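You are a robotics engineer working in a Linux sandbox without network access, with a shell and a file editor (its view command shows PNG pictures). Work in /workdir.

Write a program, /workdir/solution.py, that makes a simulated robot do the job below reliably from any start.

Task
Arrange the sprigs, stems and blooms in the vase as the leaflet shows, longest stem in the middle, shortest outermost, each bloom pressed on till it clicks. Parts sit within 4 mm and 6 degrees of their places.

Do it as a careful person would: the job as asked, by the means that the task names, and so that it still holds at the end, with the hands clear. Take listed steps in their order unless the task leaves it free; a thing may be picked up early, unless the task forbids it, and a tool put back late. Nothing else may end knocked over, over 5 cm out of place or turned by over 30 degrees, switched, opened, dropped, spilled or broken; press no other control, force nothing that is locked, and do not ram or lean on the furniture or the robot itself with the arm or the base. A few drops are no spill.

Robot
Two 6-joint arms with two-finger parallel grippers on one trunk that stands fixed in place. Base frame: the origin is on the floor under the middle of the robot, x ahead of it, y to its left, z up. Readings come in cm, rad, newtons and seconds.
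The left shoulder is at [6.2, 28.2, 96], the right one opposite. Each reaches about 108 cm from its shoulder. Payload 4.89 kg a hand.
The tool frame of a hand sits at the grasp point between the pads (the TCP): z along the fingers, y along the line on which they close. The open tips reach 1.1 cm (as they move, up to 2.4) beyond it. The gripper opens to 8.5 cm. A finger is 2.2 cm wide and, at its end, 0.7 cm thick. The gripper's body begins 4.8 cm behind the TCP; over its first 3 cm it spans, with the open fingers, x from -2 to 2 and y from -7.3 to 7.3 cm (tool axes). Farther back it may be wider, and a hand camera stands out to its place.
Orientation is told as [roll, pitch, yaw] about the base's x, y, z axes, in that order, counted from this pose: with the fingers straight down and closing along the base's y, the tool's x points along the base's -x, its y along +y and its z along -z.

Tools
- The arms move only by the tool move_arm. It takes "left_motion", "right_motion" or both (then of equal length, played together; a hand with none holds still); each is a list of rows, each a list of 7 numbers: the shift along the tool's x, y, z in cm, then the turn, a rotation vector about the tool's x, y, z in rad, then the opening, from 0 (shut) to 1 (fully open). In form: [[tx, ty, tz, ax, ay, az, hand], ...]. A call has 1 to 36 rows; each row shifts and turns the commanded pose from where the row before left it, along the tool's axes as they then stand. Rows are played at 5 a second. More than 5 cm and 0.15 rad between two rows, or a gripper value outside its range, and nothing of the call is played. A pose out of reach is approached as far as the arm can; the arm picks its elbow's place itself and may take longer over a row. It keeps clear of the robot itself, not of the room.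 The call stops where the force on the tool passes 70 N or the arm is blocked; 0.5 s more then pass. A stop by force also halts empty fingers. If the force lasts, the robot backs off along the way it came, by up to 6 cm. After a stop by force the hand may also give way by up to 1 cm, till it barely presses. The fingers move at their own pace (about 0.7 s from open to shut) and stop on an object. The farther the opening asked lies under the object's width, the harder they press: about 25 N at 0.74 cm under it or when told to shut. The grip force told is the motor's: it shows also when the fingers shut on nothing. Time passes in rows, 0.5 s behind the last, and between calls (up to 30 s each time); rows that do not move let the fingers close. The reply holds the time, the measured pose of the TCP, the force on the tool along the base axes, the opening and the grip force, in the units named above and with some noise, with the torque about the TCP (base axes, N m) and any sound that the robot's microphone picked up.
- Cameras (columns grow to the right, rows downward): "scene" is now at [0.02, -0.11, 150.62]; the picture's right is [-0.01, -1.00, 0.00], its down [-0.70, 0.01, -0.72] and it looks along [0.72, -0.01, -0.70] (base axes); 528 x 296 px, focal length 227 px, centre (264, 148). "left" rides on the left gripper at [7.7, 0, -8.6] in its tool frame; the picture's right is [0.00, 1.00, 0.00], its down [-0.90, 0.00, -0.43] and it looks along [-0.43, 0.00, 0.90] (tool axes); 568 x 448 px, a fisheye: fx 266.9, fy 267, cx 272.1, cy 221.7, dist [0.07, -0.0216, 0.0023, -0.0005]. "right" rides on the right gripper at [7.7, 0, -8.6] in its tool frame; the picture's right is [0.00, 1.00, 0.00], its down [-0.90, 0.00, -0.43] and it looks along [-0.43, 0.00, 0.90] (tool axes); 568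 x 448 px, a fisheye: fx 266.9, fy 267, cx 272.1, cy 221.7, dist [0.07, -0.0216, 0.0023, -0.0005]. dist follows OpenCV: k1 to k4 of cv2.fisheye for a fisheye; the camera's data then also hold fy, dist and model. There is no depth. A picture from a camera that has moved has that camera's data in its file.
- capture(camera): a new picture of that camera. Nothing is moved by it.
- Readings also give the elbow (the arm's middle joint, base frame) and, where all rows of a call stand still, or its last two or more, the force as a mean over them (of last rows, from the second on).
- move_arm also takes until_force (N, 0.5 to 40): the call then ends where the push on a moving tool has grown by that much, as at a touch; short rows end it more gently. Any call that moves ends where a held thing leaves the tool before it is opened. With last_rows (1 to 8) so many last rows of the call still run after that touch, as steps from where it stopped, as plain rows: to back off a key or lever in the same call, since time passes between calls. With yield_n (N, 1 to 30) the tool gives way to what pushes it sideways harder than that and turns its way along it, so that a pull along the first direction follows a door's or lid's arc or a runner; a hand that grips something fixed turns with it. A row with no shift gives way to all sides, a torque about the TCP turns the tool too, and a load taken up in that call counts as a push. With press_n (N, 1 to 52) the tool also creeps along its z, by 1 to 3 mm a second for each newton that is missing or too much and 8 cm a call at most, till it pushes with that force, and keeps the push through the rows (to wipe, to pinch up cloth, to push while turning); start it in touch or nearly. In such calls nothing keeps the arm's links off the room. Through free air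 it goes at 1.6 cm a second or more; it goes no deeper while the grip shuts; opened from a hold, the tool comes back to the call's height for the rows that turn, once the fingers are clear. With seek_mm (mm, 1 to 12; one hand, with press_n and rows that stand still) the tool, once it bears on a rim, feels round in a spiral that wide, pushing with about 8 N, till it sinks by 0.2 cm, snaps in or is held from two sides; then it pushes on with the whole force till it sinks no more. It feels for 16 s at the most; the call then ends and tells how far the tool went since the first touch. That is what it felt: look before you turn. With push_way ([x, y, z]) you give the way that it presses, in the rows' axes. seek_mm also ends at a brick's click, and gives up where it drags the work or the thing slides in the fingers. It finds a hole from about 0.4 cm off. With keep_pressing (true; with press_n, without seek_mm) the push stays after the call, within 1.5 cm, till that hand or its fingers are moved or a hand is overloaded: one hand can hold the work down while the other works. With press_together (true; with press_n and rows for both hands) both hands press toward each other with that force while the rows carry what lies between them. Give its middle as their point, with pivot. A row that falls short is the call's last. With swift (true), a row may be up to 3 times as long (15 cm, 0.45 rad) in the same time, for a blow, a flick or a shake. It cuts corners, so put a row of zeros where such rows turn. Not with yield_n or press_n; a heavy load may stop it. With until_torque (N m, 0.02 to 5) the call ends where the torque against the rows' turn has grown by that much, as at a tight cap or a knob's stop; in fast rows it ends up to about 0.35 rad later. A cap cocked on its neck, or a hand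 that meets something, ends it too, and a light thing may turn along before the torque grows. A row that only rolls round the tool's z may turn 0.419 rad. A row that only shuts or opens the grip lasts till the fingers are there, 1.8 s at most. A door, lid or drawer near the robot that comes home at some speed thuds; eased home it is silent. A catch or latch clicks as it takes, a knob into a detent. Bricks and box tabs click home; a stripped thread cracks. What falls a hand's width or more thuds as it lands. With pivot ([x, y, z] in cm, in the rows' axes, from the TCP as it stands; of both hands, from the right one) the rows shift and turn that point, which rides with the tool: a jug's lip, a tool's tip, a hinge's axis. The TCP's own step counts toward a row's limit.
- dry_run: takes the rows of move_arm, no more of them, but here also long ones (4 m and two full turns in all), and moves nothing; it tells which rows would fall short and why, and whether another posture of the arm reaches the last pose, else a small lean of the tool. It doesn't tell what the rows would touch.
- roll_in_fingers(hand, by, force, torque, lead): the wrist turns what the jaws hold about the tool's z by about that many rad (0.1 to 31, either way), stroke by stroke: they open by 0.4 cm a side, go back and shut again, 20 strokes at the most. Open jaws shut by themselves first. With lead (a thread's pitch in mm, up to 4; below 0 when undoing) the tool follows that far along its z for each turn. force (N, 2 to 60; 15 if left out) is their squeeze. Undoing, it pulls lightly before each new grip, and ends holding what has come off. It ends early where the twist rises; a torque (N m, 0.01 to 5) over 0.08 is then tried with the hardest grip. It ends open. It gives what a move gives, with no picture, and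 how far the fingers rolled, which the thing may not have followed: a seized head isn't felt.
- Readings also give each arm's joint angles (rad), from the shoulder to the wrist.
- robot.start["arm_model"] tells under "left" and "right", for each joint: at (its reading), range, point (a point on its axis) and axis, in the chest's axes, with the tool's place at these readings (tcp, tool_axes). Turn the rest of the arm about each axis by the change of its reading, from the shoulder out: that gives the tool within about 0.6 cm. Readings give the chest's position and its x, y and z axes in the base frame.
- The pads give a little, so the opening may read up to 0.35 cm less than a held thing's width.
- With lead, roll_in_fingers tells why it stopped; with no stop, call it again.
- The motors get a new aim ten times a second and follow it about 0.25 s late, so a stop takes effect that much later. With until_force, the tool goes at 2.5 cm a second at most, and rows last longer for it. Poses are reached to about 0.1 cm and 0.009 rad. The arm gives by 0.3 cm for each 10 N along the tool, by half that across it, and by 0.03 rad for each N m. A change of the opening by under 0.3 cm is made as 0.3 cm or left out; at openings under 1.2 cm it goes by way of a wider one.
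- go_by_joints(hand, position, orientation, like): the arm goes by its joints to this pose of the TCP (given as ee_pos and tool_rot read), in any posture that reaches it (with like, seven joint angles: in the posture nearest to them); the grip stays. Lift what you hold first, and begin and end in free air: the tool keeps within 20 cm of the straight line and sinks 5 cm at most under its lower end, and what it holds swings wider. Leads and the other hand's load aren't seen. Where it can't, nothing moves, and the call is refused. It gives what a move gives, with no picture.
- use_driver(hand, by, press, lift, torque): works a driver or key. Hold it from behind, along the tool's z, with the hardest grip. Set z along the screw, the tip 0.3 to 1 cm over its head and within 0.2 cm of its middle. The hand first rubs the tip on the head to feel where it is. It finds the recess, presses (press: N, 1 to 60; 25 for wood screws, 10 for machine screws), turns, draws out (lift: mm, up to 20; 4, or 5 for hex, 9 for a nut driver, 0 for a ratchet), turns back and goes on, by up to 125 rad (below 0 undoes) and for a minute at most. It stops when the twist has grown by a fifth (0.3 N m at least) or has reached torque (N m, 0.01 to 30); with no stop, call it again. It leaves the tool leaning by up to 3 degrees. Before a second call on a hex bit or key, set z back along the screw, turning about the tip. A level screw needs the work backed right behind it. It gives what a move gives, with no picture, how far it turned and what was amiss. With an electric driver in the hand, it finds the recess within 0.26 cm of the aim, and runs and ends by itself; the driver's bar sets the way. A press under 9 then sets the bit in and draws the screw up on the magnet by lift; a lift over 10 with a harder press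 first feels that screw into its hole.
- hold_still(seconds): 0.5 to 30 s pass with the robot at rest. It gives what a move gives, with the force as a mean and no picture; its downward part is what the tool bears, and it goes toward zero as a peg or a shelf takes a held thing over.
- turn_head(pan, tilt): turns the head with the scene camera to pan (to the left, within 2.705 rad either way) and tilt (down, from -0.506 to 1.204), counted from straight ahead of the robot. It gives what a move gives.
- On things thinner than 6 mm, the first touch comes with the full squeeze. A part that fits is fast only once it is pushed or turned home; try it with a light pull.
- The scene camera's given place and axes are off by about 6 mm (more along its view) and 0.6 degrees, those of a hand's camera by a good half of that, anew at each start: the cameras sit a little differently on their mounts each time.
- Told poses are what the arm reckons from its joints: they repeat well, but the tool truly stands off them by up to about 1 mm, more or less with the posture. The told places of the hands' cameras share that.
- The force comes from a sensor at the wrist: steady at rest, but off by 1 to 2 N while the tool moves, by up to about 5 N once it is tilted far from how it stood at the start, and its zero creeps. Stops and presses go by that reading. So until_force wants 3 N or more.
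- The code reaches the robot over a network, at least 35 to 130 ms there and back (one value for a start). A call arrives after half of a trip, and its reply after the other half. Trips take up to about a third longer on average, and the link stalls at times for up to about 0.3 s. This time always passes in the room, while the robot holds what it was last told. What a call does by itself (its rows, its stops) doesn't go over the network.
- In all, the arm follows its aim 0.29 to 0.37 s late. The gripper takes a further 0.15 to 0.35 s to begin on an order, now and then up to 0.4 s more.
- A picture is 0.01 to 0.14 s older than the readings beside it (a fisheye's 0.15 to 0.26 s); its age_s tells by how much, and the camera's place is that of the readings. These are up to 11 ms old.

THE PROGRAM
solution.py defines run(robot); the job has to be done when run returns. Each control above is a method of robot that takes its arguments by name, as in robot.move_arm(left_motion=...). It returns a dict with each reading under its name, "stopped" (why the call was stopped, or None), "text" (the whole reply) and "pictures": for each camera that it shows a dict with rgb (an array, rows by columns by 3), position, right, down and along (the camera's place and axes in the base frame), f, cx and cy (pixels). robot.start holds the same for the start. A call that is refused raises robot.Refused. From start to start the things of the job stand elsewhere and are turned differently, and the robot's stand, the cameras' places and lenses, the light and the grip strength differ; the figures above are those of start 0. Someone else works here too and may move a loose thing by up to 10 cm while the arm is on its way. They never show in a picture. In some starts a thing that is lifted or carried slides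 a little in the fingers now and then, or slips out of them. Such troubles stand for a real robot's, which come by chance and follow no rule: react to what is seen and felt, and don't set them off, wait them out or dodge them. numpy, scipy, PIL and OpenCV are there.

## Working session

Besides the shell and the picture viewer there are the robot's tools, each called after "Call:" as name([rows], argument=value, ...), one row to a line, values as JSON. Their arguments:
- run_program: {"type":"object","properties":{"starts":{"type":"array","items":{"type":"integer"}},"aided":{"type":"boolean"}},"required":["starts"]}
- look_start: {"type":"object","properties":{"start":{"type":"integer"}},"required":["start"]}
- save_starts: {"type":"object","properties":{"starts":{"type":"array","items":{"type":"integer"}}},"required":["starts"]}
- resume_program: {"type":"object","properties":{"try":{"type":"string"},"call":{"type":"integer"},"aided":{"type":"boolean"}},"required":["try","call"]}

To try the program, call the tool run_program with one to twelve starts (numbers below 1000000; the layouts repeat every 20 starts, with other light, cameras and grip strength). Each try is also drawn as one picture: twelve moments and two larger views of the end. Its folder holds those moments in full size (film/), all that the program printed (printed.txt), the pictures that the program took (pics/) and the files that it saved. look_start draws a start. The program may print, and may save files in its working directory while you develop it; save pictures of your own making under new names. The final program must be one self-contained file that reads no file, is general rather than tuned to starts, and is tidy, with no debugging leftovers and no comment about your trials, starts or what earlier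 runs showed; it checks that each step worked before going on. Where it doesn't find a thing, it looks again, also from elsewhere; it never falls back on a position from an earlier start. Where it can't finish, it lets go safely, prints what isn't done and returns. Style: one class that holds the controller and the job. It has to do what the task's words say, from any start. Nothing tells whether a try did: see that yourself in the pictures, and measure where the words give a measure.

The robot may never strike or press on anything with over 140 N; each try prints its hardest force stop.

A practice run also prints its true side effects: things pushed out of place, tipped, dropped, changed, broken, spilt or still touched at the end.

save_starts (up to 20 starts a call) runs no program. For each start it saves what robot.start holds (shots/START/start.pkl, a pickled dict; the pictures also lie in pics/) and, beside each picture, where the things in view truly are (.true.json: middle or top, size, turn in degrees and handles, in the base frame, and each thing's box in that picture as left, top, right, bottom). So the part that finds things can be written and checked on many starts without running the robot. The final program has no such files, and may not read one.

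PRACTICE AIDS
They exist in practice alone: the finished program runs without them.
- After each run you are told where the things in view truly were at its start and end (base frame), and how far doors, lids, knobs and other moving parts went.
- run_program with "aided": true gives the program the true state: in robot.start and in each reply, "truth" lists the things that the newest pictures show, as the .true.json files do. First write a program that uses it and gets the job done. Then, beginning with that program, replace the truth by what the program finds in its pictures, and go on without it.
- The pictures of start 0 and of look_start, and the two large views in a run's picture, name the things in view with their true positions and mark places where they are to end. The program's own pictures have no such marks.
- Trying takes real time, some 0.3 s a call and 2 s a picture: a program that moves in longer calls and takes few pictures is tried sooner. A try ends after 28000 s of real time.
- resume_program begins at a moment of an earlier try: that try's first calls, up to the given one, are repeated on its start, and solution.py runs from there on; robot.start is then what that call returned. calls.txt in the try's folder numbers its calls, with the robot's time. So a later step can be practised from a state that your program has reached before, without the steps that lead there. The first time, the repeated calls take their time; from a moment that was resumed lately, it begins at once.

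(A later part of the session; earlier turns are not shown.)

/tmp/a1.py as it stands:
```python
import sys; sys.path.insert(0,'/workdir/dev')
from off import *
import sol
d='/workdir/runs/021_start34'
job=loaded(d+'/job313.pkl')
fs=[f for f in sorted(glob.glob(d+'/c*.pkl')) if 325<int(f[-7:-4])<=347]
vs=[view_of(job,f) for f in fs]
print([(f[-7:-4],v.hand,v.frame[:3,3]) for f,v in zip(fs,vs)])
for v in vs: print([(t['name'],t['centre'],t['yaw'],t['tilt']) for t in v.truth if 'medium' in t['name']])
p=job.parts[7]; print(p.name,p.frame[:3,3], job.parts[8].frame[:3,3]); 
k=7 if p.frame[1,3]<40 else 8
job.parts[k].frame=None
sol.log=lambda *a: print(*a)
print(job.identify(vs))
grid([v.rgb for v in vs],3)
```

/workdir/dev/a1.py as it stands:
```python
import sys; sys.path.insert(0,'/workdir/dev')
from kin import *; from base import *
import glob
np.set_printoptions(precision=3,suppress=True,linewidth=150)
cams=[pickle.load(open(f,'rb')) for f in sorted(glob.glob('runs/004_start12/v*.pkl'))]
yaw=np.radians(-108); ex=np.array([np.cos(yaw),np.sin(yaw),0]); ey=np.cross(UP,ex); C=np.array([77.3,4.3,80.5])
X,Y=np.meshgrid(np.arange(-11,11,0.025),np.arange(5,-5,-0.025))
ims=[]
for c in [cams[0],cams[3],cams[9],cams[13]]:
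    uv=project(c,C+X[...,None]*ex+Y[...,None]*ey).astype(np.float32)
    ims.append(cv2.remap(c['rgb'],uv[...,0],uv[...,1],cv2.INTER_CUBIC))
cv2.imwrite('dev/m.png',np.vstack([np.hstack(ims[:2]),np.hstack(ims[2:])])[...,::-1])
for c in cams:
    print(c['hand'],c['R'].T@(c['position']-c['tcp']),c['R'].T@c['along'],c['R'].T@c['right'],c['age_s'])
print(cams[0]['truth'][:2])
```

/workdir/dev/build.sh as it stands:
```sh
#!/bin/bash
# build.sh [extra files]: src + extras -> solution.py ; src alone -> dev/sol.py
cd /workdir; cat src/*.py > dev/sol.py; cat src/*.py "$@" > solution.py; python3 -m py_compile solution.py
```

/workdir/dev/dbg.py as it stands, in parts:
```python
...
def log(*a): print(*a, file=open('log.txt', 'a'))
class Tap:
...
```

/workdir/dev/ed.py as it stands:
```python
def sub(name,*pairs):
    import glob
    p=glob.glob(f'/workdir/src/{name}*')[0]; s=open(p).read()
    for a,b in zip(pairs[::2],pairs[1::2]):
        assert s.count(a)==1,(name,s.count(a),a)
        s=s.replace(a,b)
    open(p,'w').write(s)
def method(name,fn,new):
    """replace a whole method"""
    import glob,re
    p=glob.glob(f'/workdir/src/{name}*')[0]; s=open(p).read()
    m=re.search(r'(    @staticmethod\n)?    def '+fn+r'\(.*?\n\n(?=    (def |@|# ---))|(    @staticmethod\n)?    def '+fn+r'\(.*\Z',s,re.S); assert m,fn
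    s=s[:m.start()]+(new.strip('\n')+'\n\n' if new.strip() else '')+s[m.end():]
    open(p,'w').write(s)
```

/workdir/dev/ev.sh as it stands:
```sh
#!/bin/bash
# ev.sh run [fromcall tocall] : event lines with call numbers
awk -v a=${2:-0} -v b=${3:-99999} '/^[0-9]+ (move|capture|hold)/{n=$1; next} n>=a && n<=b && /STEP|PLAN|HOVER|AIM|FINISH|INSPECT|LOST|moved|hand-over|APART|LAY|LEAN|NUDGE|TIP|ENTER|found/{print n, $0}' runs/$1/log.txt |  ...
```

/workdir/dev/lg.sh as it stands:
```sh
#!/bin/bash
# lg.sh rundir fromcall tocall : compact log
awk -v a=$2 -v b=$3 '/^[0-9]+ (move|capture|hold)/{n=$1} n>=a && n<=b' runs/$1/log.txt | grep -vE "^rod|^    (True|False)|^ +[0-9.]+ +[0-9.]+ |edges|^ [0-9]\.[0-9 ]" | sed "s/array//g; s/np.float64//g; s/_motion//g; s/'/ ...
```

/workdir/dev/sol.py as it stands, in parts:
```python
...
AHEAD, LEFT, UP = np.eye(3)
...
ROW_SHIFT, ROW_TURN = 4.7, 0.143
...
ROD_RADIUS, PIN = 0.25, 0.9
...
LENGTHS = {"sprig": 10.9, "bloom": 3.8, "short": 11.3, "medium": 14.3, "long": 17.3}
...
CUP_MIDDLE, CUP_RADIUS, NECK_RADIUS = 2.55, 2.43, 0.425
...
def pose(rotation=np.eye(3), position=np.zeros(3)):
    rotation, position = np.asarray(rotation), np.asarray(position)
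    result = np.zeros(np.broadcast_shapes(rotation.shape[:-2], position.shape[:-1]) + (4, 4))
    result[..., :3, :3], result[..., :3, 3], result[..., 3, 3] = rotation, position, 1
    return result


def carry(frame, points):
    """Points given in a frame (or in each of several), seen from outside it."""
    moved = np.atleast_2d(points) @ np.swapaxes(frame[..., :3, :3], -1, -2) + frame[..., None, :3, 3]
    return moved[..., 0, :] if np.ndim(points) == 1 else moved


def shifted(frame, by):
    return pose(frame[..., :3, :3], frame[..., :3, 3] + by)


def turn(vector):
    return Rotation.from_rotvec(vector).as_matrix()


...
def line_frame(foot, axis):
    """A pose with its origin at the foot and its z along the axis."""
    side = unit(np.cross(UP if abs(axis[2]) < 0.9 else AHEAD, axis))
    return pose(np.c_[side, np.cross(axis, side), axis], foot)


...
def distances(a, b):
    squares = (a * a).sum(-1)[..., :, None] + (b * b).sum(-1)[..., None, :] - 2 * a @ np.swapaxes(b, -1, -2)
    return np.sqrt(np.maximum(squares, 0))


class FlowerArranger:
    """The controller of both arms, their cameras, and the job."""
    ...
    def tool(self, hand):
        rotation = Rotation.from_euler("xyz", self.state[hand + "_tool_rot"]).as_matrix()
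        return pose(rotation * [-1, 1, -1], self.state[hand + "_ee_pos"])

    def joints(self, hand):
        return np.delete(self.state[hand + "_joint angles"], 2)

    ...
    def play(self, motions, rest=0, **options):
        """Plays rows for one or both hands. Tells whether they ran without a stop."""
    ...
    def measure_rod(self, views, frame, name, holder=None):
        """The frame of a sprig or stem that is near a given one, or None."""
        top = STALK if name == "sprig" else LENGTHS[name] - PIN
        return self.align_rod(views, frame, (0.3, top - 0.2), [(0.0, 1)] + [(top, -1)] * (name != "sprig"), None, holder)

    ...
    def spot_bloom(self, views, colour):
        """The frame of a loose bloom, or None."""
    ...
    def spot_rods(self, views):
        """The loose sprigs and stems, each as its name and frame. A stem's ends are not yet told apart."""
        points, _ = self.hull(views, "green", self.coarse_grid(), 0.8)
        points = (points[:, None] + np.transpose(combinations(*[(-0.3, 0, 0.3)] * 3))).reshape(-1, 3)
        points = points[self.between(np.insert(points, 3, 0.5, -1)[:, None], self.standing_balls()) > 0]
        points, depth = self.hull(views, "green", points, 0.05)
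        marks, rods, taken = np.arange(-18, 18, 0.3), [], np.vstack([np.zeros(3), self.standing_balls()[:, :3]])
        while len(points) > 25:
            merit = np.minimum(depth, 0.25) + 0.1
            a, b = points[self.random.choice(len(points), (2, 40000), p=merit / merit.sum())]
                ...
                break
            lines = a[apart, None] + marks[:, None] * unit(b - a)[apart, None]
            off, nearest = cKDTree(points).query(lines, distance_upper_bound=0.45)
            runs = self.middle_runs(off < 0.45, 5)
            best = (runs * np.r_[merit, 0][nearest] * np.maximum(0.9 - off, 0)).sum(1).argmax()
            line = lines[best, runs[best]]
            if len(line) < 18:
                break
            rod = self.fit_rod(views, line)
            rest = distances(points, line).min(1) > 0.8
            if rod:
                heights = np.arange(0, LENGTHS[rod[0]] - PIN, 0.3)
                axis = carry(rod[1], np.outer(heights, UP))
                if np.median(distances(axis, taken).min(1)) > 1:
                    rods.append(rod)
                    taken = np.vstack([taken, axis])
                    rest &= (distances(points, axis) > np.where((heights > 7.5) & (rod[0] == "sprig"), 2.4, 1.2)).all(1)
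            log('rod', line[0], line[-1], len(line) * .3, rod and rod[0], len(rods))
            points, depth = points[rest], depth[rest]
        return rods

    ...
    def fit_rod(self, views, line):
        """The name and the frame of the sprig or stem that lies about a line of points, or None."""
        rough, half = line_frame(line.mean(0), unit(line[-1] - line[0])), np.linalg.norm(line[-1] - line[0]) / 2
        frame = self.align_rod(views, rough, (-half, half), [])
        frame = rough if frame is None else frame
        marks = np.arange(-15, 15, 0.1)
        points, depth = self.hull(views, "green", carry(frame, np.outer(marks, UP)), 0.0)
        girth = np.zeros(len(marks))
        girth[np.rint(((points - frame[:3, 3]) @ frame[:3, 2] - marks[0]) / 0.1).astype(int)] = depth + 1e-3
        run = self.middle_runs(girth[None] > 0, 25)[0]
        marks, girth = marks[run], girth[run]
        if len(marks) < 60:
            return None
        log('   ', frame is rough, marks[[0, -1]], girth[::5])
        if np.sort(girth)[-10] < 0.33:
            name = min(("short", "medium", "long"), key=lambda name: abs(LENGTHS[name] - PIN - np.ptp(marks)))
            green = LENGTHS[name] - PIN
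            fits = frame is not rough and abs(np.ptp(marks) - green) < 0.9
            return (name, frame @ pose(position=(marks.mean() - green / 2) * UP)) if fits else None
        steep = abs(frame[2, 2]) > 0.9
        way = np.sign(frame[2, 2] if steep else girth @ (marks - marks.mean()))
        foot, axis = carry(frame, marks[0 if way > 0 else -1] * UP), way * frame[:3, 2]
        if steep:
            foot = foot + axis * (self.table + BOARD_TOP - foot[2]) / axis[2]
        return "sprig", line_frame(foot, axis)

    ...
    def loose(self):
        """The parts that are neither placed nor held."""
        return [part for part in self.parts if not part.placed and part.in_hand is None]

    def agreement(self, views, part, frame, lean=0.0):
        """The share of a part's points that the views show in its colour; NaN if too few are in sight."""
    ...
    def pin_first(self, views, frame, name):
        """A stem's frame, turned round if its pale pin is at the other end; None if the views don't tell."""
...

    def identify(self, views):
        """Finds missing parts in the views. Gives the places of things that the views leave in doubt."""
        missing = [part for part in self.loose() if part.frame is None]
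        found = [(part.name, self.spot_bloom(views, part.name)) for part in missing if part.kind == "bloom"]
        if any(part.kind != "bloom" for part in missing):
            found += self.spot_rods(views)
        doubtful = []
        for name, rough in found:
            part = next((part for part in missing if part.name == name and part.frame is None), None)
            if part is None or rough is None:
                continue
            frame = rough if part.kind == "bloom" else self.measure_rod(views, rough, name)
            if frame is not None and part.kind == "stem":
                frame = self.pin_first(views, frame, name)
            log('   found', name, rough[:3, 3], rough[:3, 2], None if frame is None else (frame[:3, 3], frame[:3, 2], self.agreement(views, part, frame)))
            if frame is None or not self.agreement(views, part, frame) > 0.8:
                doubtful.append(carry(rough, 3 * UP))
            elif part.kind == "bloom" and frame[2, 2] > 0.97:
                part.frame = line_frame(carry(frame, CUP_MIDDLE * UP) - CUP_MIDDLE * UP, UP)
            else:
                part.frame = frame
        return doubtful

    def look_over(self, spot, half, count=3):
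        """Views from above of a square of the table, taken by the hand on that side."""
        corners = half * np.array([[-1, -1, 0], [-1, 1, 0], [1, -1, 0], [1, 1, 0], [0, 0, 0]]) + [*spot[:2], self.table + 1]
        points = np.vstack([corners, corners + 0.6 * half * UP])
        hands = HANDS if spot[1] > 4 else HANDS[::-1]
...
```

View /tmp/a.png

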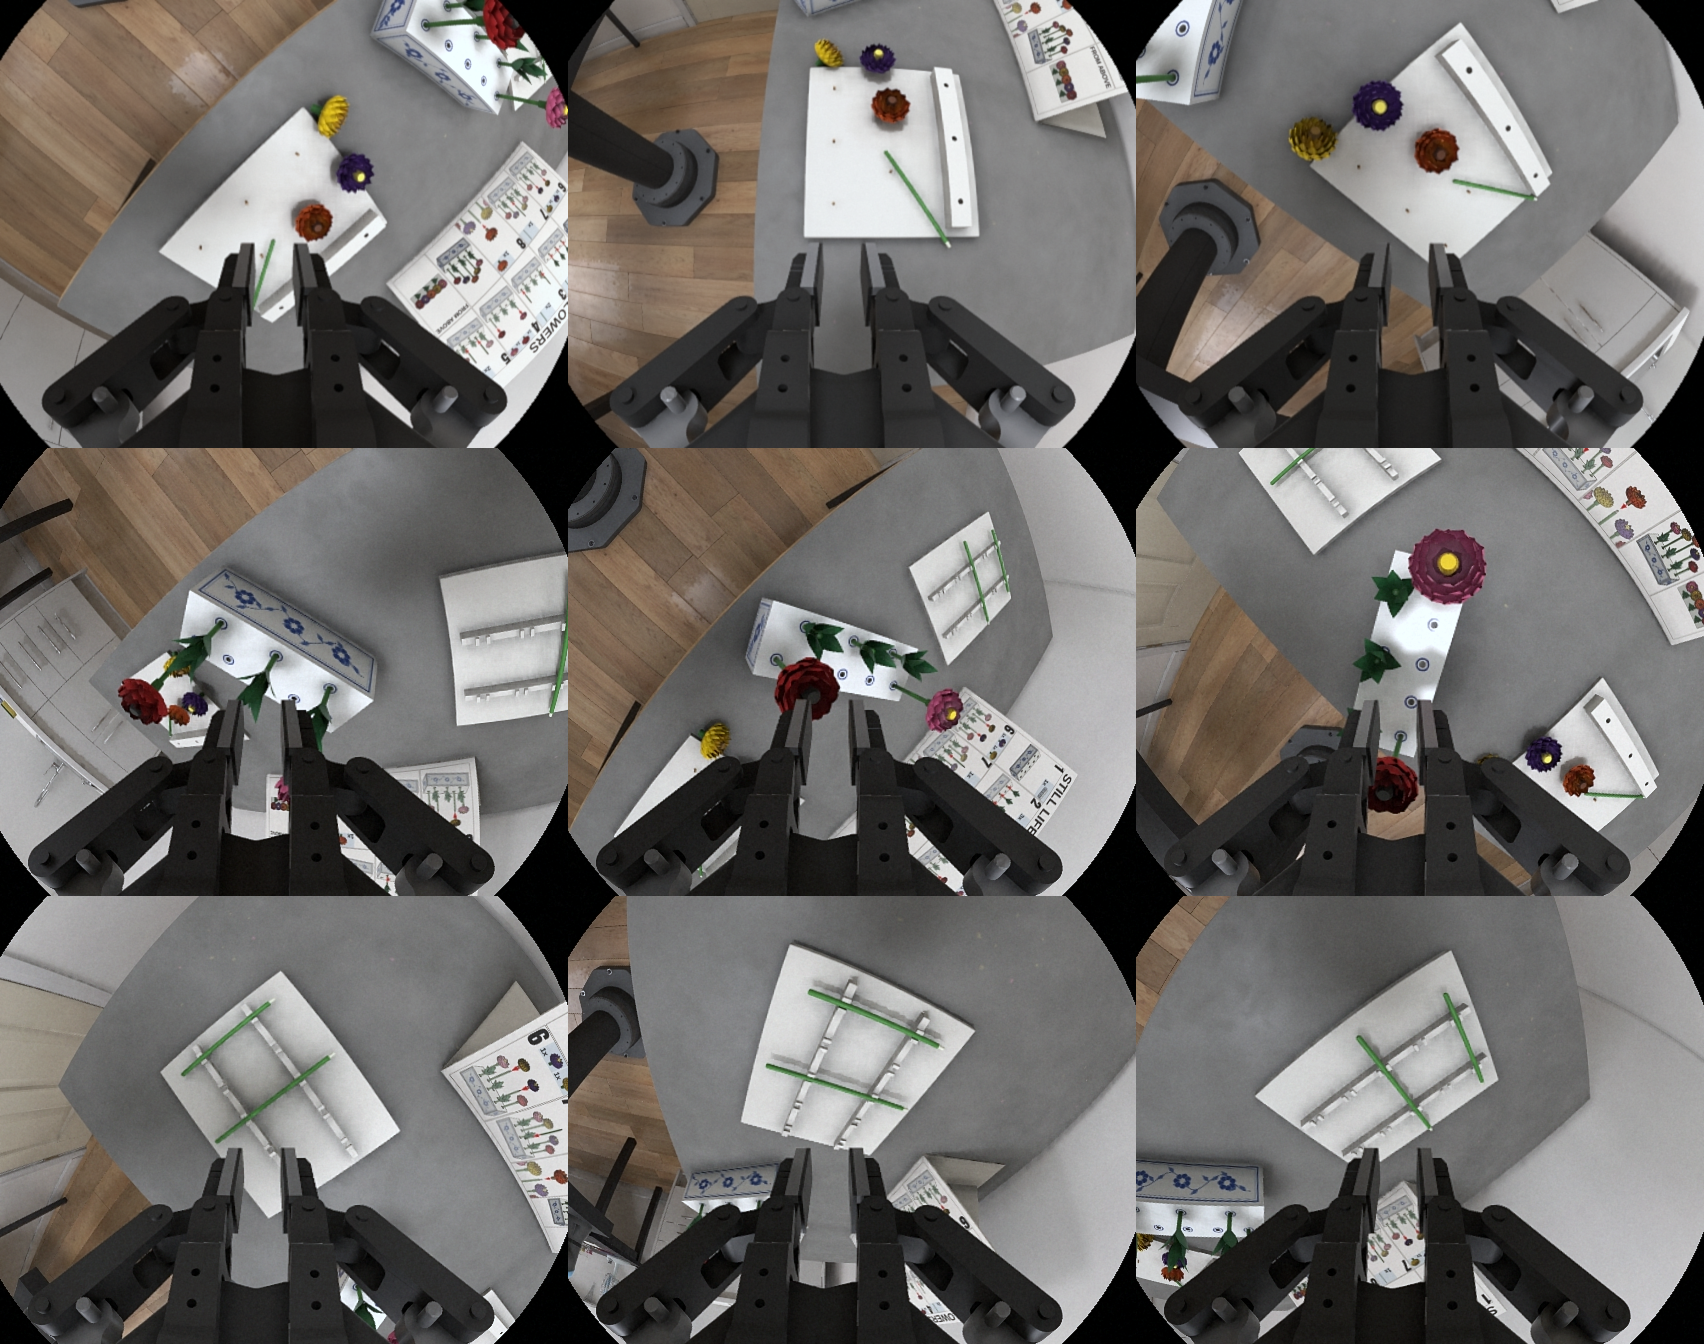

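```bash
cd /workdir && cat > /tmp/e3.py <<'EOF'
import sys; sys.path.insert(0,'/workdir/dev')
from ed import *
sub('55','''"""The loose sprigs and stems, each as its name and frame. A stem's ends are not yet told apart."""''',
 '''"""The sprigs and stems that aren't known yet, each as its name (None if unclear) and its frame."""''',
'''            rod = self.fit_rod(views, line)
            rest = distances(points, line).min(1) > 0.8
            if rod:
                heights = np.arange(0, LENGTHS[rod[0]] - PIN, 0.3)
                axis = carry(rod[1], np.outer(heights, UP))
                if np.median(distances(axis, taken).min(1)) > 1:
                    rods.append(rod)
                    taken = np.vstack([taken, axis])
                    rest &= (distances(points, axis) > np.where((heights > 7.5) & (rod[0] == "sprig"), 2.4, 1.2)).all(1)
            log('rod', line[0], line[-1], len(line) * .3, rod and rod[0], len(rods))
''','''            name, frame = self.fit_rod(views, line)
            rest = distances(points, line).min(1) > 0.8
            heights = np.arange(0, LENGTHS.get(name, 6.0) - PIN, 0.3)
            axis = carry(frame, np.outer(heights, UP))
            if np.median(distances(axis, taken).min(1)) > 1:
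                rods.append((name, frame))
                if name:
                    taken = np.vstack([taken, axis])
                    rest &= (distances(points, axis) > np.where((heights > 7.5) & (name == "sprig"), 2.4, 1.2)).all(1)
            log('rod', line[0], line[-1], len(line) * .3, name, len(rods))
''',
'''"""The name and the frame of the sprig or stem that lies about a line of points, or None."""''',
'''"""The name (None if unclear) and the frame of the sprig or stem that lies about a line of points."""''',
'''        if len(marks) < 60:
            return None
''','''        unclear = None, frame @ pose(position=-3 * UP)
        if len(marks) < 60:
            return unclear
''','''* UP)) if fits else None''','''* UP)) if fits else unclear''')
method('60','identify','''
    def identify(self, views):
        """Finds missing parts in the views. Gives the places of things that the views leave in doubt."""
        missing = [part for part in self.loose() if part.frame is None]
        found = [(part.name, self.spot_bloom(views, part.name)) for part in missing if part.kind == "bloom"]
        if any(part.kind != "bloom" for part in missing):
            found += self.spot_rods(views)
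        doubtful, unclear = [], []
        for name, rough in found:
            if rough is None:
                continue
            part = next((part for part in missing if part.name == name and part.frame is None), None)
            if part is None:
                unclear.append(carry(rough, 3 * UP))
                continue
            frame = rough if part.kind == "bloom" else self.measure_rod(views, rough, name)
            if frame is not None and part.kind == "stem":
                frame = self.pin_first(views, frame, name)
            log('   found', name, rough[:3, 3], rough[:3, 2], None if frame is None else (frame[:3, 3], frame[:3, 2], self.agreement(views, part, frame)))
            if frame is None or not self.agreement(views, part, frame) > 0.8:
                doubtful.append(carry(rough, 3 * UP))
            elif part.kind == "bloom" and frame[2, 2] > 0.97:
                part.frame = line_frame(carry(frame, CUP_MIDDLE * UP) - CUP_MIDDLE * UP, UP)
            else:
                part.frame = frame
        return doubtful + unclear[:2] * any(part.frame is None and part.kind != "bloom" for part in missing)
''')
EOF
python3 /tmp/e3.py; python3 /tmp/a1.py | tail -9; dev/ev.sh 021_start28 | grep -v ENTER | tail -42
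```

```text
    False [-5.5  5.8] [0.11 0.14 0.14 0.16 0.16 0.15 0.16 0.14 0.18 0.17 0.15 0.17 0.16 0.13 0.13 0.14 0.12 0.17 0.17 0.14 0.14 0.14 0.12]
rod [ 88.93 -30.92  75.03] [ 82.25 -20.59  75.03] 12.6 short 1
    False [-3.2 12.9] [0.08 0.18 0.19 0.2  0.19 0.2  0.2  0.2  0.19 0.23 0.23 0.23 0.2  0.18 0.19 0.18 0.19 0.17 0.17 0.19 0.21 0.21 0.14 0.12 0.13 0.14 0.12 0.12 0.11 0.12 0.12 0.1  0.12]
rod [98.36 39.09 75.63] [91.22 40.06 75.63] 7.5 long 1
    False [-13.1   3.1] [0.08 0.14 0.14 0.14 0.16 0.17 0.18 0.   0.   0.2  0.21 0.19 0.19 0.17 0.17 0.16 0.16 0.16 0.15 0.18 0.18 0.18 0.19 0.12 0.   0.17 0.15 0.13 0.13 0.14 0.13 0.12 0.14]
rod [87.87 40.52 75.63] [82.26 41.54 75.63] 6.0 long 1
    False [-6.8  6.4] [0.14 0.2  0.2  0.19 0.23 0.23 0.22 0.21 0.23 0.2  0.18 0.19 0.18 0.19 0.17 0.19 0.18 0.18 0.21 0.21 0.23 0.22 0.   0.21 0.19 0.19 0.19]
rod [88.5  49.37 75.63] [94.46 48.63 75.63] 6.3 medium 1
[array([ 86.71, -27.47,  75.2 ])]
442 LEAN yellow 0.46 0.1 0. yellow bloom, 79.0, 13.8, 91.9, 91.0, 1 78.74 13.67
442 NUDGE left 0.45 awry 0.01 -0.98 -0.2 -0. -0.05 -0.01 -1. 
456 LEAN yellow -0.12 0. 0. yellow bloom, 78.6, 13.7, 91.9, 91.0, 0 78.74 13.67
456 STEP purple 3 call 456 cpu 124
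456 PLAN purple 82.73 -30.08 74.71 0. 0. 1. 1.07 right 82.18 -30.08 78.36 0.5 -0. -0.87
463 HOVER right 0.34
468 AIM 2 expected -0. 0. 1. 86.59 12.53 92.41 seen None
473 AIM 4 expected -0. 0. 1. 86.63 12.53 92.41 seen -0.01 -0.03 1. 86.65 12.42 92.64
511 HOVER right 0.23
516 AIM 2 expected -0. 0. 1. 86.67 12.48 92.43 seen 0. 0. 1. 86.64 12.49 92.34
526 FINISH purple True 1.0
530 LEAN purple 0.09 0.08 -0. purple bloom, 86.6, 12.6, 91.9, -19.0, 1 86.66 12.5 
530 STEP long 2 call 530 cpu 131
530 PLAN long 81.25 34. 76.41 0.99 0.14 -0. 5.48 left 87.87 34.67 78.54 -0.02 0.13 -0.99
536 LOST long 0.0
544 found long 81.19 34.08 76.56 0.99 0.14 0. 81.19, 34.07, 76.56, 0.99, 0.14, -0. , 1.0
544 PLAN long 81.19 34.07 76.56 0.99 0.14 -0. 5.53 left 91.19 35.49 78.63 0.26 0.04 -0.97
549 HOVER left inf
554 hand-over 0.69 -0.71 0.17 68.49 4.07 85.1 0.69 -0.71 0.17 68.64 4.16 84.88
559 HOVER right 3.25
565 AIM 2 expected -0. -0. 1. 82.81 13.08 82.17 seen -0.01 -0.01 1. 82.72 13. 82.06
565 HOVER right inf
566 HOVER right inf
567 LOST long 0.0
582 found long 80.85 0.18 74.42 0.99 0.17 0. 80.85, 0.17, 74.4 , 0.99, 0.17, 0. , 1.0
582 PLAN long 80.85 0.17 74.4 0.99 0.17 0. inf left 86.57 2.3 74.4 0.64 -0.77 0. 
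582 PLAN long 80.85 0.17 74.4 0.99 0.17 0. inf left 86.57 2.3 74.4 0.64 -0.77 0. 
582 PLAN long 80.85 0.17 74.4 0.99 0.17 0. inf left 86.57 2.3 74.4 0.64 -0.77 0. 
582 PLAN long 80.85 0.17 74.4 0.99 0.17 0. inf left 86.57 2.3 74.4 0.64 -0.77 0. 
582 PLAN long 80.85 0.17 74.4 0.99 0.17 0. inf left 86.57 2.3 74.4 0.64 -0.77 0. 
582 PLAN long 80.85 0.17 74.4 0.99 0.17 0. inf left 86.57 2.3 74.4 0.64 -0.77 0. 
591 INSPECT sprig 1.0
591 INSPECT sprig 1.0
591 INSPECT sprig 1.0
591 INSPECT short 1.0
591 INSPECT short 0.98
591 INSPECT pink 1.0
591 INSPECT red 0.96
591 INSPECT medium 1.0
591 INSPECT medium 1.0
591 INSPECT yellow 1.0
591 INSPECT purple 0.97
```

```bash
cd /workdir && dev/lg.sh 021_start28 554 570 230; echo; dev/lg.sh 021_start28 463 526 170 | grep -vE "^[0-9]+ (move|capture)" | head -40
```

```text
554 capture right
 hand-over [ 0.69 -0.71 0.17 68.49 4.07 85.1 ] [ 0.69 -0.71 0.17 68.64 4.16 84.88]
555 move t 1247.1 {right: 13} | r [81.14, -12.57, 90.44] [1.061, 0.436, 0.077] F[0.1, -1.3, -0.1] gap 1.95 0.0 
556 move t 1249.9 {right: 6, until_force: 7} | r [79.61, -7.9, 88.01] [1.061, 0.435, 0.077] F[0.5, -2.0, -0.1] gap 1.95 0.1 
557 move t 1251.2 {right: 1} | r [79.61, -7.91, 88.02] [1.061, 0.435, 0.077] F[0.6, -1.7, -0.4] gap 0.53 25.6 
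558 move t 1252.5 {left: 1} | l [75.33, -2.62, 88.83] [-0.12, -0.43, -0.766] F[1.9, 0.9, -3.0] gap 1.88 0.1 
559 move t 1254.2 {left: 5} | l [74.1, -0.52, 93.75] [-0.12, -0.431, -0.766] F[2.2, 1.7, -3.0] gap 1.88 0.1 
HOVER right 3.2595002723121493
560 move t 1257.1 {left: 11} | l [56.54, 33.59, 113.43] [0.021, -0.203, -0.007] F[0.1, -0.1, -1.7] gap 1.88 0.2 
561 move t 1266.2 {right: 29} | r [82.13, 13.13, 98.77] [0.003, -0.529, -0.145] F[-0.1, 0.1, 0.5] gap 0.53 25.7 
562 move t 1270.4 {left: 14} | l [89.1, 17.64, 84.92] [-1.016, 0.033, 0.225] F[5.9, 2.2, -4.7] gap 1.88 0.0 
563 capture left
564 move t 1275.7 {left: 22} | l [83.63, 19.3, 84.82] [1.245, 0.138, 2.735] F[6.1, 3.4, -5.5] gap 1.88 0.1 
565 capture left
AIM 2 expected [-0. -0. 1. 82.81 13.08 82.17] seen [-0.01 -0.01 1. 82.72 13. 82.06]
 vase [-0.02 0. -0.08 0. ] 2 0.5714007750225392
HOVER right inf
566 move t 1282.0 {left: 25} | l [56.63, 33.57, 113.59] [0.023, -0.195, -0.007] F[-0.3, 0.0, -1.5] gap 1.88 0.0 
HOVER right inf
567 move t 1291.7 {right: 20} | r [77.98, -0.2, 98.35] [0.171, -0.157, 0.183] F[0.1, 0.5, -0.3] gap 0.0 22.9 stopped in row 18 (right hand): the held thing left the tool; the commanded pose is now the measured one [heard: thud, th
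 LOST long 0.0
568 move t 1293.0 {right: 1} | r [77.97, -0.17, 98.34] [0.171, -0.157, 0.185] F[0.6, 0.4, -0.9] gap 1.19 0.1 
569 move t 1294.3 {right: 1} | r [77.97, -0.17, 98.34] [0.171, -0.157, 0.185] F[0.3, 0.4, -0.9] gap 1.88 0.0 
570 move t 1296.7 {right: 7} | r [69.61, 0.53, 94.87] [-0.253, -0.065, 0.742] F[-0.1, 0.7, -0.1] gap 1.88 0.0 

HOVER right 0.3441101476172659
 bloom 0.085 [0, 0] ((0.047), 27, ([], dtype=float64))
AIM 2 expected [-0. 0. 1. 86.59 12.53 92.41] seen None
 bloom 0.032 [3, 3, 3, 3] ((0.043), 49, ([-0.05, -0.04, 0.04, 0.02, 0.01, 0.04, 0. , 0.03, 0.03, -0. , -0.06, -0.01]))
AIM 4 expected [-0. 0. 1. 86.63 12.53 92.41] seen [-0.01 -0.03 1. 86.65 12.42 92.64]
 stem (([-0.01, 0.03, 1. ]), ([-0.07, 0.15, -0.09]))
 ENTER [0. 0. 0.] False -0.05
 ENTER [0.13 0. 0. ] False -0.06
 ENTER [-0.13 0. 0. ] False -0.05
 ENTER [0.07 0.11 0. ] False -0.06
 ENTER [-0.07 -0.11 0. ] False -0.06
 ENTER [-0.06 0.11 0. ] False -0.04
 ENTER [ 0.06 -0.11 0. ] False -0.04
HOVER right 0.2376890921178747
 bloom -0.012 [3, 3] ((0.032), 23, ([-0. , 0. , 0.02, -0. , 0.01, 0.02]))
AIM 2 expected [-0. 0. 1. 86.67 12.48 92.43] seen [ 0. 0. 1. 86.64 12.49 92.34]
 stem (([-0.01, 0. , 1. ]), ([-0.08, 0.07, -0.15]))
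 ENTER [0. 0. 0.] False 0.57
 FINISH purple True 1.0
```

```bash
cd /workdir && for r in 021_start24 021_start28 021_start31 021_start32 021_start34 021_start38; do echo $r; grep -E "^STEP|ENTER|^AIM|   stem" runs/$r/log.txt | sed -E "s/array//g; s/[][(),]//g; s/  */ /g" | awk '/^STEP/{printf "\n%s:", $2} /^AIM/{printf " A%s%s", $2, ($NF=="None"?"x":"")} /ENTER/{printf " %s%s", ($(NF-1)=="True"?"f":""), $NF} END{print ""}'; done; dev/lg.sh 021_start28 473 482 200;  dev/lg.sh 021_start28 511 524 200
```

```text
021_start24

sprig: A2 f0.83
sprig: A2 f0.87
sprig:
021_start28

sprig: A2 f1.01
sprig: A2 f0.83
sprig: A2 f0.91
short: A2 f0.82
short: A2 f0.85
pink: A2 0.54
red: A2 -0.11 -0.12 0.41
medium: A2 f0.84
medium: A2 f0.97
yellow: A2x A4 A2 0.58
purple: A2x A4 -0.05 -0.06 -0.05 -0.06 -0.06 -0.04 -0.04 A2 0.57
long: A2
021_start31

sprig: A2 f0.94
sprig: A2 f0.88
sprig: A2 f0.87
short: A2 f0.93
short: A2 f0.87
pink: A2 0.58
red: A2 0.58
medium: A2 f0.92
medium: A2 f0.97
yellow: A2 A4 0.56
purple: A2x A4 0.5
long: A2 f0.94
orange: A2 A4 0.55
021_start32

sprig: A2 f0.91
sprig: A2 f0.91
sprig: A2 f0.87
short: A2 f0.85
short: A2 f0.88
pink: A2 0.53
red: A2 0.48
medium: A2 f0.91
medium: A2 f0.98
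yellow: A2 0.48
purple: A2 -0.01 0.51
long: A2 A4 -0.11 -0.12 -0.12 f0.9 A2 f0.92
orange: A2x A4 -0.16 -0.16 -0.16 -0.18 -0.12 -0.17 0.4
021_start34

sprig: A2 f0.86
sprig: A2 f0.9
sprig: A2 f0.86
short: A2 f0.91
short: A2 f0.89
pink: A2 0.57
red: A2 A4 -0.03 -0.04 -0.04 0.62
medium:
021_start38

sprig: A2 f0.93
sprig: A2 f0.87
sprig: A2 f0.86
short: A2 f0.84
short: A2 f0.88
pink: A2 0.49
red: A2 0.58
medium: A2 f0.88
medium: A2 f0.84
yellow: A2 0.41
purple: A2 A4 0.56
long: A2 A2 f0.93
orange: A2 0.3 -0.01 0.32 -0.03 -0.01 -0.02 0.02 A2x A4 0.59
473 capture left
 bloom 0.032 [3, 3, 3, 3] ((0.043), 49, ([-0.05, -0.04, 0.04, 0.02, 0.01, 0.04, 0. , 0.03, 0.03, -0. , -0.06, -0.01]))
AIM 4 expected [-0. 0. 1. 86.63 12.53 92.41] seen [-0.01 -0.03 1. 86.65 12.42 92.64]
 stem (([-0.01, 0.03, 1. ]), ([-0.07, 0.15, -0.09]))
474 move t 1105.9 {left: 15} | l [56.44, 33.62, 113.43] [0.018, -0.201, -0.002] F[-0.8, 0.7, -1.5] gap 1.85 0.1 
475 move t 1106.8 {right: 1} | r [86.1, 12.76, 95.73] [-0.062, -0.494, 0.541] F[-0.4, 0.1, 0.2] gap 4.72 27.4 
476 move t 1108.1 {right: 3} | r [85.98, 12.66, 94.6] [-0.066, -0.481, 0.543] F[0.1, 0.0, 0.9] gap 4.72 27.6 
477 move t 1109.2 {right: 2} | r [86.1, 12.78, 94.51] [-0.072, -0.489, 0.546] F[-0.2, 0.2, 0.3] gap 4.72 28.0 
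478 move t 1110.3 {right: 2} | r [86.0, 12.66, 94.63] [-0.072, -0.489, 0.546] F[0.2, -0.7, 0.2] gap 4.72 27.6 
479 move t 1111.4 {right: 2} | r [86.09, 12.79, 94.59] [-0.063, -0.494, 0.532] F[0.5, -1.0, 0.0] gap 4.72 27.2 
480 move t 1113.6 {right: 20, until_force: 3.3} | r [86.07, 12.77, 94.27] [-0.063, -0.492, 0.532] F[-0.5, -0.3, 1.4] gap 4.72 27.4 STOP8
 ENTER [0. 0. 0.] False -0.05
481 move t 1114.5 {right: 1} | r [86.05, 12.78, 94.56] [-0.063, -0.492, 0.532] F[0.4, 0.5, -0.4] gap 4.72 27.4 
482 move t 1115.6 {right: 2} | r [86.15, 12.66, 94.54] [-0.072, -0.489, 0.547] F[-0.1, 0.8, 0.1] gap 4.72 27.5 
511 move t 1152.9 {right: 3} | r [86.11, 12.65, 96.03] [-0.07, -0.489, 0.545] F[-0.2, 0.2, 0.1] gap 4.72 27.6 
HOVER right 0.2376890921178747
512 move t 1154.2 {right: 3} | r [86.17, 12.44, 95.87] [-0.037, -0.496, 0.51] F[0.0, 0.3, 0.8] gap 4.72 28.0 
513 move t 1157.6 {left: 12} | l [86.99, 20.91, 97.19] [-1.187, -0.475, 0.562] F[6.5, 1.0, -5.7] gap 1.85 0.0 
514 capture left
515 move t 1161.7 {left: 16} | l [88.75, 20.84, 98.23] [0.0, -0.86, -1.841] F[4.2, 2.9, -3.2] gap 1.85 0.1 
516 capture left
 bloom -0.012 [3, 3] ((0.032), 23, ([-0. , 0. , 0.02, -0. , 0.01, 0.02]))
AIM 2 expected [-0. 0. 1. 86.67 12.48 92.43] seen [ 0. 0. 1. 86.64 12.49 92.34]
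 stem (([-0.01, 0. , 1. ]), ([-0.08, 0.07, -0.15]))
517 move t 1166.0 {left: 16} | l [56.53, 33.58, 113.38] [0.014, -0.201, 0.0] F[0.1, -0.2, -1.3] gap 1.85 0.0 
518 move t 1167.0 {right: 1} | r [86.07, 12.54, 95.72] [-0.037, -0.496, 0.51] F[0.0, 1.2, 0.3] gap 4.72 27.5 
519 move t 1168.2 {right: 3} | r [86.06, 12.53, 94.59] [-0.033, -0.508, 0.508] F[0.1, -0.4, 0.7] gap 4.72 27.5 
520 move t 1172.0 {right: 19, until_force: 3.3} | r [86.05, 12.54, 93.67] [-0.033, -0.508, 0.508] F[0.1, 0.5, 1.5] gap 4.72 27.7 STOP16
 ENTER [0. 0. 0.] False 0.57
521 move t 1173.1 {right: 2} | r [86.17, 12.42, 93.69] [-0.028, -0.501, 0.504] F[0.1, -0.4, 1.2] gap 4.72 27.3 
522 move t 1177.0 {right: 16, until_force: 19.0} | r [86.19, 12.51, 93.48] [-0.025, -0.506, 0.504] F[-0.3, 0.5, 2.6] gap 4.72 27.4 STOP16 heard: snap]
523 move t 1178.3 {right: 1} | r [86.17, 12.47, 93.39] [-0.03, -0.503, 0.506] F[0.6, 0.3, 0.3] gap 5.54 0.0 
524 move t 1180.0 {right: 5} | r [83.78, 11.3, 98.19] [-0.03, -0.503, 0.506] F[0.7, 0.0, -0.6] gap 5.54 0.0 
```

```bash
cd /workdir && cat > dev/t5.py <<'EOF'

def run(robot):
    tap = Tap(robot); job = tap.job = FlowerArranger(tap)
    hand = 'right'; rec = []
    C = job.tool(hand)
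    def go(goal, rest=1, step=ROW_SHIFT, tag=''):
        nonlocal C
        shift = goal[:3, 3] - C[:3, 3]
        twist = Rotation.from_matrix(goal[:3, :3] @ C[:3, :3].T).as_rotvec()
        count = int(max(np.linalg.norm(shift) / step, np.linalg.norm(twist) / ROW_TURN)) + 1
        share = np.arange(1, count + 1)[:, None] / count
        path = np.concatenate([[C], pose(turn(share * twist) @ C[:3, :3], C[:3, 3] + share * shift)])
        steps = np.linalg.inv(path[:-1]) @ path[1:]
        rows = np.c_[steps[:, :3, 3], Rotation.from_matrix(steps[:, :3, :3]).as_rotvec(), np.ones(len(steps))].tolist()
        job.play({hand: rows}, rest)
        C = goal; M = job.tool(hand)
        log('X', tag, 'C', C[:3, 3], 'M-C', M[:3, 3] - C[:3, 3], 'mrad', 1000 * Rotation.from_matrix(M[:3, :3] @ C[:3, :3].T).as_rotvec(), np.array(job.joints(hand)) * 1000)
    base = pose(Rotation.from_euler('xyz', [-0.06, -0.49, 0.53]).as_matrix() * [-1, 1, -1], [84, 0, 104])
    go(base, 2); go(base, 1, tag='rest'); go(base, 1, tag='rest')
    for k in range(1, 11): go(shifted(base, 0.03 * k * LEFT), tag='line')
    for k in range(9, -1, -1): go(shifted(base, 0.03 * k * LEFT), tag='back')
    rng = np.random.default_rng(1)
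    for k in range(8): go(shifted(base, rng.uniform(-.15, .15, 3) * [1, 1, 0]), tag='rand')
    for k in range(6):
        g = shifted(base, rng.uniform(-.15, .15, 3) * [1, 1, 0])
        go(shifted(g, 0.6 * UP), 0, tag='up'); go(g, 1, tag='down')
    for k in range(1, 9): go(shifted(base, -0.08 * k * UP), 0, tag='sink')
    print(job.state['text'])
EOF
dev/build.sh dev/dbg.py dev/t5.py
```

```text
(no output)
```

Call:
run_program(starts=[20], aided=true)

```text
start 20: the program ran to its end; ended at 51 s after 51 calls; force stops 0; side effects: none; picture: runs/022_start20/film.png
truly, at the start (base frame, cm): blue and white vase middle [69.3, 3.6, 77.2], turned -105.0 degrees; short flower stem middle [83.2, 29.0, 76.4], turned -97.0 degrees; medium flower stem middle [84.8, 42.4, 76.4], turned -97.0 degrees; long flower stem middle [83.7, 33.4, 76.4], turned -97.0 degrees; medium flower stem middle [82.7, 24.5, 76.4], turned -97.0 degrees; short flower stem middle [84.3, 37.9, 76.4], turned -97.0 degrees; leaf sprig middle [89.3, -11.7, 75.2], turned 142.0 degrees; leaf sprig middle [80.1, -18.2, 75.6], turned -145.0 degrees; leaf sprig middle [85.5, -31.4, 80.3], turned -130.0 degrees; pink bloom middle [77.8, -30.8, 76.8], turned 124.0 degrees; yellow bloom middle [65.7, -13.7, 75.9], turned -6.0 degrees; orange bloom middle [72.0, -9.1, 76.6], turned 27.0 degrees; purple bloom middle [70.0, -31.5, 76.8], turned 180.0 degrees; red bloom middle [68.7, -22.6, 76.8], turned 4.0 degrees; stem board middle [83.7, 33.4, 75.2], turned -97.0 degrees; bloom board middle [77.5, -23.5, 75.5], turned -90.0 degrees
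truly, at the end (base frame, cm): blue and white vase middle [69.3, 3.6, 77.2], turned -105.0 degrees; short flower stem middle [83.2, 29.0, 76.4], turned -97.0 degrees; medium flower stem middle [84.8, 42.4, 76.4], turned -97.0 degrees; long flower stem middle [83.7, 33.4, 76.4], turned -97.0 degrees; medium flower stem middle [82.7, 24.5, 76.4], turned -97.0 degrees; short flower stem middle [84.3, 37.9, 76.4], turned -97.0 degrees; leaf sprig middle [89.3, -11.7, 75.2], turned 142.0 degrees; leaf sprig middle [80.1, -18.2, 75.6], turned -145.0 degrees; leaf sprig middle [85.5, -31.4, 80.3], turned -130.0 degrees; pink bloom middle [77.8, -30.8, 76.8], turned 124.0 degrees; yellow bloom middle [65.7, -13.7, 75.9], turned -6.0 degrees; orange bloom middle [72.0, -9.1, 76.6], turned 27.0 degrees; purple bloom middle [70.0, -31.5, 76.8], turned 180.0 degrees; red bloom middle [68.7, -22.6, 76.8], turned 4.0 degrees; flower leaflet middle [108.3, 0.7, 87.3], turned -92.0 degrees; bloom board middle [77.5, -23.5, 75.5], turned -90.0 degrees
time: 50.7
left_ee_pos: [58.88, 21.25, 103.94]
left_tool_rot: [0.0, 0.0, 0.002]
left_wrist_force: [-0.1, -0.1, -0.8]
left_moment: [0.01, -0.02, 0.01]
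left_finger_gap: 8.51
left_grip_force: 0.1
left_joint angles: [0.136, 0.171, 0.0, 1.653, 1.822, 1.571, 0.136]
left_elbow: [13.01, 40.3, 137.91]
right_ee_pos: [83.9, 0.03, 103.35]
right_tool_rot: [-0.059, -0.492, 0.529]
right_wrist_force: [1.1, 0.5, 0.9]
right_moment: [-0.07, 0.17, -0.01]
right_finger_gap: 8.51
right_grip_force: 0.0
right_joint angles: [0.333, 0.738, 0.0, 1.025, 2.258, 1.538, -0.173]
right_elbow: [32.8, -32.01, 127.4]
right joints allow a turn about the tool's z of: [3.142, -2.793]
chest position: [-0.0, -0.01, 96.01]
chest axes: [[1.0, 0.0, 0.0], [0.0, 1.0, 0.0], [0.0, 0.0, 1.0]]
head pan, tilt: [0.075, 0.796]
```

```bash
cd /workdir && grep "^X" runs/022_start20/log.txt | sed "s/  */ /g"
```

```text
X C [ 84. 0. 104.] M-C [-0.04 0.05 -0.06] mrad [ 1.77 -1.28 1.47] [ 333. 737. 1014. 2244. 1538. -173.]
X rest C [ 84. 0. 104.] M-C [-0.03 0.05 -0.09] mrad [ 1.77 -1.28 -0.53] [ 333. 737. 1012. 2244. 1538. -173.]
X rest C [ 84. 0. 104.] M-C [-0.03 0.05 -0.09] mrad [ 1.77 -1.28 -0.53] [ 333. 737. 1012. 2244. 1538. -173.]
X line C [ 84. 0.03 104. ] M-C [-0.03 0.02 -0.09] mrad [ 1.77 -1.28 -0.53] [ 333. 737. 1012. 2244. 1538. -173.]
X line C [ 84. 0.06 104. ] M-C [-0.03 -0.01 -0.09] mrad [ 1.77 -1.28 -0.53] [ 333. 737. 1012. 2244. 1538. -173.]
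X line C [ 84. 0.09 104. ] M-C [-0.05 0.05 -0.1 ] mrad [ 1.77 -1.28 1.47] [ 335. 738. 1011. 2244. 1538. -171.]
X line C [ 84. 0.12 104. ] M-C [-0.05 0.02 -0.1 ] mrad [ 1.77 -1.28 1.47] [ 335. 738. 1011. 2244. 1538. -171.]
X line C [ 84. 0.15 104. ] M-C [-0.05 -0.01 -0.1 ] mrad [ 1.77 -1.28 1.47] [ 335. 738. 1011. 2244. 1538. -171.]
X line C [ 84. 0.18 104. ] M-C [-0.06 0.06 -0.09] mrad [ 1.77 -1.28 1.47] [ 337. 740. 1009. 2243. 1539. -171.]
X line C [ 84. 0.21 104. ] M-C [-0.06 0.03 -0.08] mrad [ 1.77 -1.28 1.47] [ 337. 740. 1009. 2243. 1539. -171.]
X line C [ 84. 0.24 104. ] M-C [-0.06 0. -0.08] mrad [ 1.77 -1.28 1.47] [ 337. 740. 1009. 2243. 1539. -171.]
X line C [ 84. 0.27 104. ] M-C [-0.07 0.09 -0.09] mrad [ 1.77 -1.28 1.47] [ 337. 742. 1007. 2243. 1539. -169.]
X line C [ 84. 0.3 104. ] M-C [-0.07 0.05 -0.08] mrad [ 1.77 -1.28 1.47] [ 337. 742. 1007. 2243. 1539. -169.]
X back C [ 84. 0.27 104. ] M-C [-0.07 0.08 -0.08] mrad [ 1.77 -1.28 1.47] [ 337. 742. 1007. 2243. 1539. -169.]
X back C [ 84. 0.24 104. ] M-C [-0.07 0.12 -0.08] mrad [ 1.77 -1.28 1.47] [ 337. 742. 1007. 2243. 1539. -169.]
X back C [ 84. 0.21 104. ] M-C [-0.05 0.02 -0.09] mrad [ 1.77 -1.28 -0.53] [ 335. 740. 1009. 2243. 1538. -171.]
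X back C [ 84. 0.18 104. ] M-C [-0.05 0.05 -0.1 ] mrad [ 1.77 -1.28 1.47] [ 337. 740. 1009. 2243. 1539. -171.]
X back C [ 84. 0.15 104. ] M-C [-0.05 0.08 -0.1 ] mrad [ 1.77 -1.28 1.47] [ 337. 740. 1009. 2243. 1539. -171.]
X back C [ 84. 0.12 104. ] M-C [-0.04 0.03 -0.07] mrad [ 1.77 -1.28 1.47] [ 335. 738. 1011. 2244. 1538. -171.]
X back C [ 84. 0.09 104. ] M-C [-0.03 0.06 -0.08] mrad [ 1.77 -1.28 1.47] [ 335. 738. 1011. 2244. 1538. -171.]
X back C [ 84. 0.06 104. ] M-C [-0.04 0.09 -0.07] mrad [ 1.77 -1.28 1.47] [ 335. 738. 1011. 2243. 1538. -171.]
X back C [ 84. 0.03 104. ] M-C [-0.04 0.02 -0.08] mrad [ 1.77 -1.28 -0.53] [ 333. 737. 1012. 2244. 1538. -173.]
X back C [ 84. 0. 104.] M-C [-0.04 0.05 -0.08] mrad [ 1.77 -1.28 1.47] [ 333. 737. 1012. 2244. 1538. -173.]
X rand C [ 84. 0.14 104. ] M-C [-0.04 0.01 -0.06] mrad [ 1.77 -1.28 1.47] [ 335. 738. 1011. 2243. 1538. -171.]
X rand C [ 84.13 -0.06 104. ] M-C [-0.08 -0.03 -0.07] mrad [ 1.77 -1.28 -0.53] [ 332. 738. 1011. 2243. 1536. -175.]
X rand C [ 84.1 -0.03 104. ] M-C [-0.05 -0.05 -0.07] mrad [ 1.77 -1.28 -0.53] [ 332. 738. 1011. 2243. 1536. -175.]
X rand C [ 83.86 0.08 104. ] M-C [-0.01 0.07 -0.08] mrad [ 1.77 -1.28 1.47] [ 335. 735. 1016. 2246. 1538. -171.]
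X rand C [ 83.95 0.09 104. ] M-C [-0.01 0.04 -0.09] mrad [ 1.77 -1.28 -0.53] [ 335. 738. 1012. 2244. 1538. -171.]
X rand C [ 83.99 -0.11 104. ] M-C [-0.04 0.05 -0.06] mrad [ 1.77 -1.28 -0.53] [ 332. 735. 1016. 2246. 1536. -175.]
X rand C [ 83.91 -0.07 104. ] M-C [-0.03 0. -0.06] mrad [ 1.77 -1.28 1.47] [ 333. 733. 1019. 2248. 1538. -175.]
X rand C [ 83.93 -0. 104. ] M-C [-0.1 0.02 -0.05] mrad [ 1.77 -1.28 1.47] [ 333. 735. 1018. 2246. 1538. -173.]
X up C [ 84.14 0.07 104.6 ] M-C [-0.07 -0.02 -0.08] mrad [ 0.76 0.45 -0.53] [ 333. 737. 997. 2227. 1538. -173.]
X down C [ 84.14 0.07 104. ] M-C [-0.05 -0.01 -0.04] mrad [ 1.77 -1.28 1.47] [ 333. 740. 1007. 2241. 1538. -173.]
X up C [ 83.93 -0.1 104.6 ] M-C [-0.05 0.05 -0.06] mrad [ 1.77 -1.28 -0.53] [ 333. 731. 1007. 2232. 1538. -173.]
X down C [ 83.93 -0.1 104. ] M-C [-0.06 0.04 -0.06] mrad [ 1.77 -1.28 1.47] [ 333. 733. 1019. 2246. 1538. -173.]
X up C [ 84. -0.12 104.6 ] M-C [-0.02 0.05 -0.04] mrad [ 1.77 -1.28 -0.53] [ 332. 733. 1004. 2231. 1536. -175.]
X down C [ 84. -0.12 104. ] M-C [-0.03 0.08 -0.1 ] mrad [ 1.77 -1.28 1.47] [ 332. 737. 1016. 2246. 1536. -175.]
X up C [ 84.08 0.03 104.6 ] M-C [-0.03 0.01 -0.09] mrad [ 0.76 0.45 -0.53] [ 333. 737. 998. 2229. 1538. -173.]
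X down C [ 84.08 0.03 104. ] M-C [-0.04 0.01 -0.07] mrad [ 1.77 -1.28 1.47] [ 333. 738. 1011. 2244. 1538. -173.]
X up C [ 83.86 0.01 104.6 ] M-C [-0.07 0.04 -0.1 ] mrad [ 1.77 -1.28 1.47] [ 333. 731. 1009. 2234. 1538. -173.]
X down C [ 83.86 0.01 104. ] M-C [-0.07 0.02 -0.05] mrad [ 1.77 -1.28 1.47] [ 333. 733. 1019. 2248. 1538. -173.]
X up C [ 83.87 0.04 104.6 ] M-C [-0.07 -0.02 -0.08] mrad [ 1.77 -1.28 -0.53] [ 333. 731. 1009. 2234. 1538. -173.]
X down C [ 83.87 0.04 104. ] M-C [-0.06 -0. -0.06] mrad [ 1.77 -1.28 1.47] [ 333. 733. 1019. 2246. 1538. -173.]
X sink C [ 84. 0. 103.92] M-C [-0.1 0.03 -0.06] mrad [ 1.77 -1.28 -0.53] [ 333. 737. 1016. 2246. 1538. -173.]
X sink C [ 84. 0. 103.84] M-C [-0.1 0.01 -0.09] mrad [ 1.77 -1.28 -0.53] [ 333. 737. 1018. 2250. 1538. -173.]
X sink C [ 84. 0. 103.76] M-C [-0.1 0.01 0. ] mrad [ 1.77 -1.28 -0.53] [ 333. 737. 1018. 2250. 1538. -173.]
X sink C [ 84. 0. 103.68] M-C [-0.11 0.02 -0.03] mrad [ 1.77 -1.28 1.47] [ 333. 737. 1019. 2251. 1538. -173.]
X sink C [ 84. 0. 103.6] M-C [-0.08 0.03 -0.05] mrad [ 1.77 -1.28 -0.53] [ 333. 738. 1021. 2253. 1538. -173.]
X sink C [ 84. 0. 103.52] M-C [-0.08 0.03 -0.06] mrad [ 1.77 -1.28 1.47] [ 333. 738. 1023. 2255. 1538. -173.]
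X sink C [ 84. 0. 103.44] M-C [-0.1 0.03 -0.09] mrad [ 1.77 -1.28 -0.53] [ 333. 738. 1025. 2258. 1538. -173.]
X sink C [ 84. 0. 103.36] M-C [-0.1 0.03 -0.01] mrad [ 1.77 -1.28 -0.53] [ 333. 738. 1025. 2258. 1538. -173.]
```

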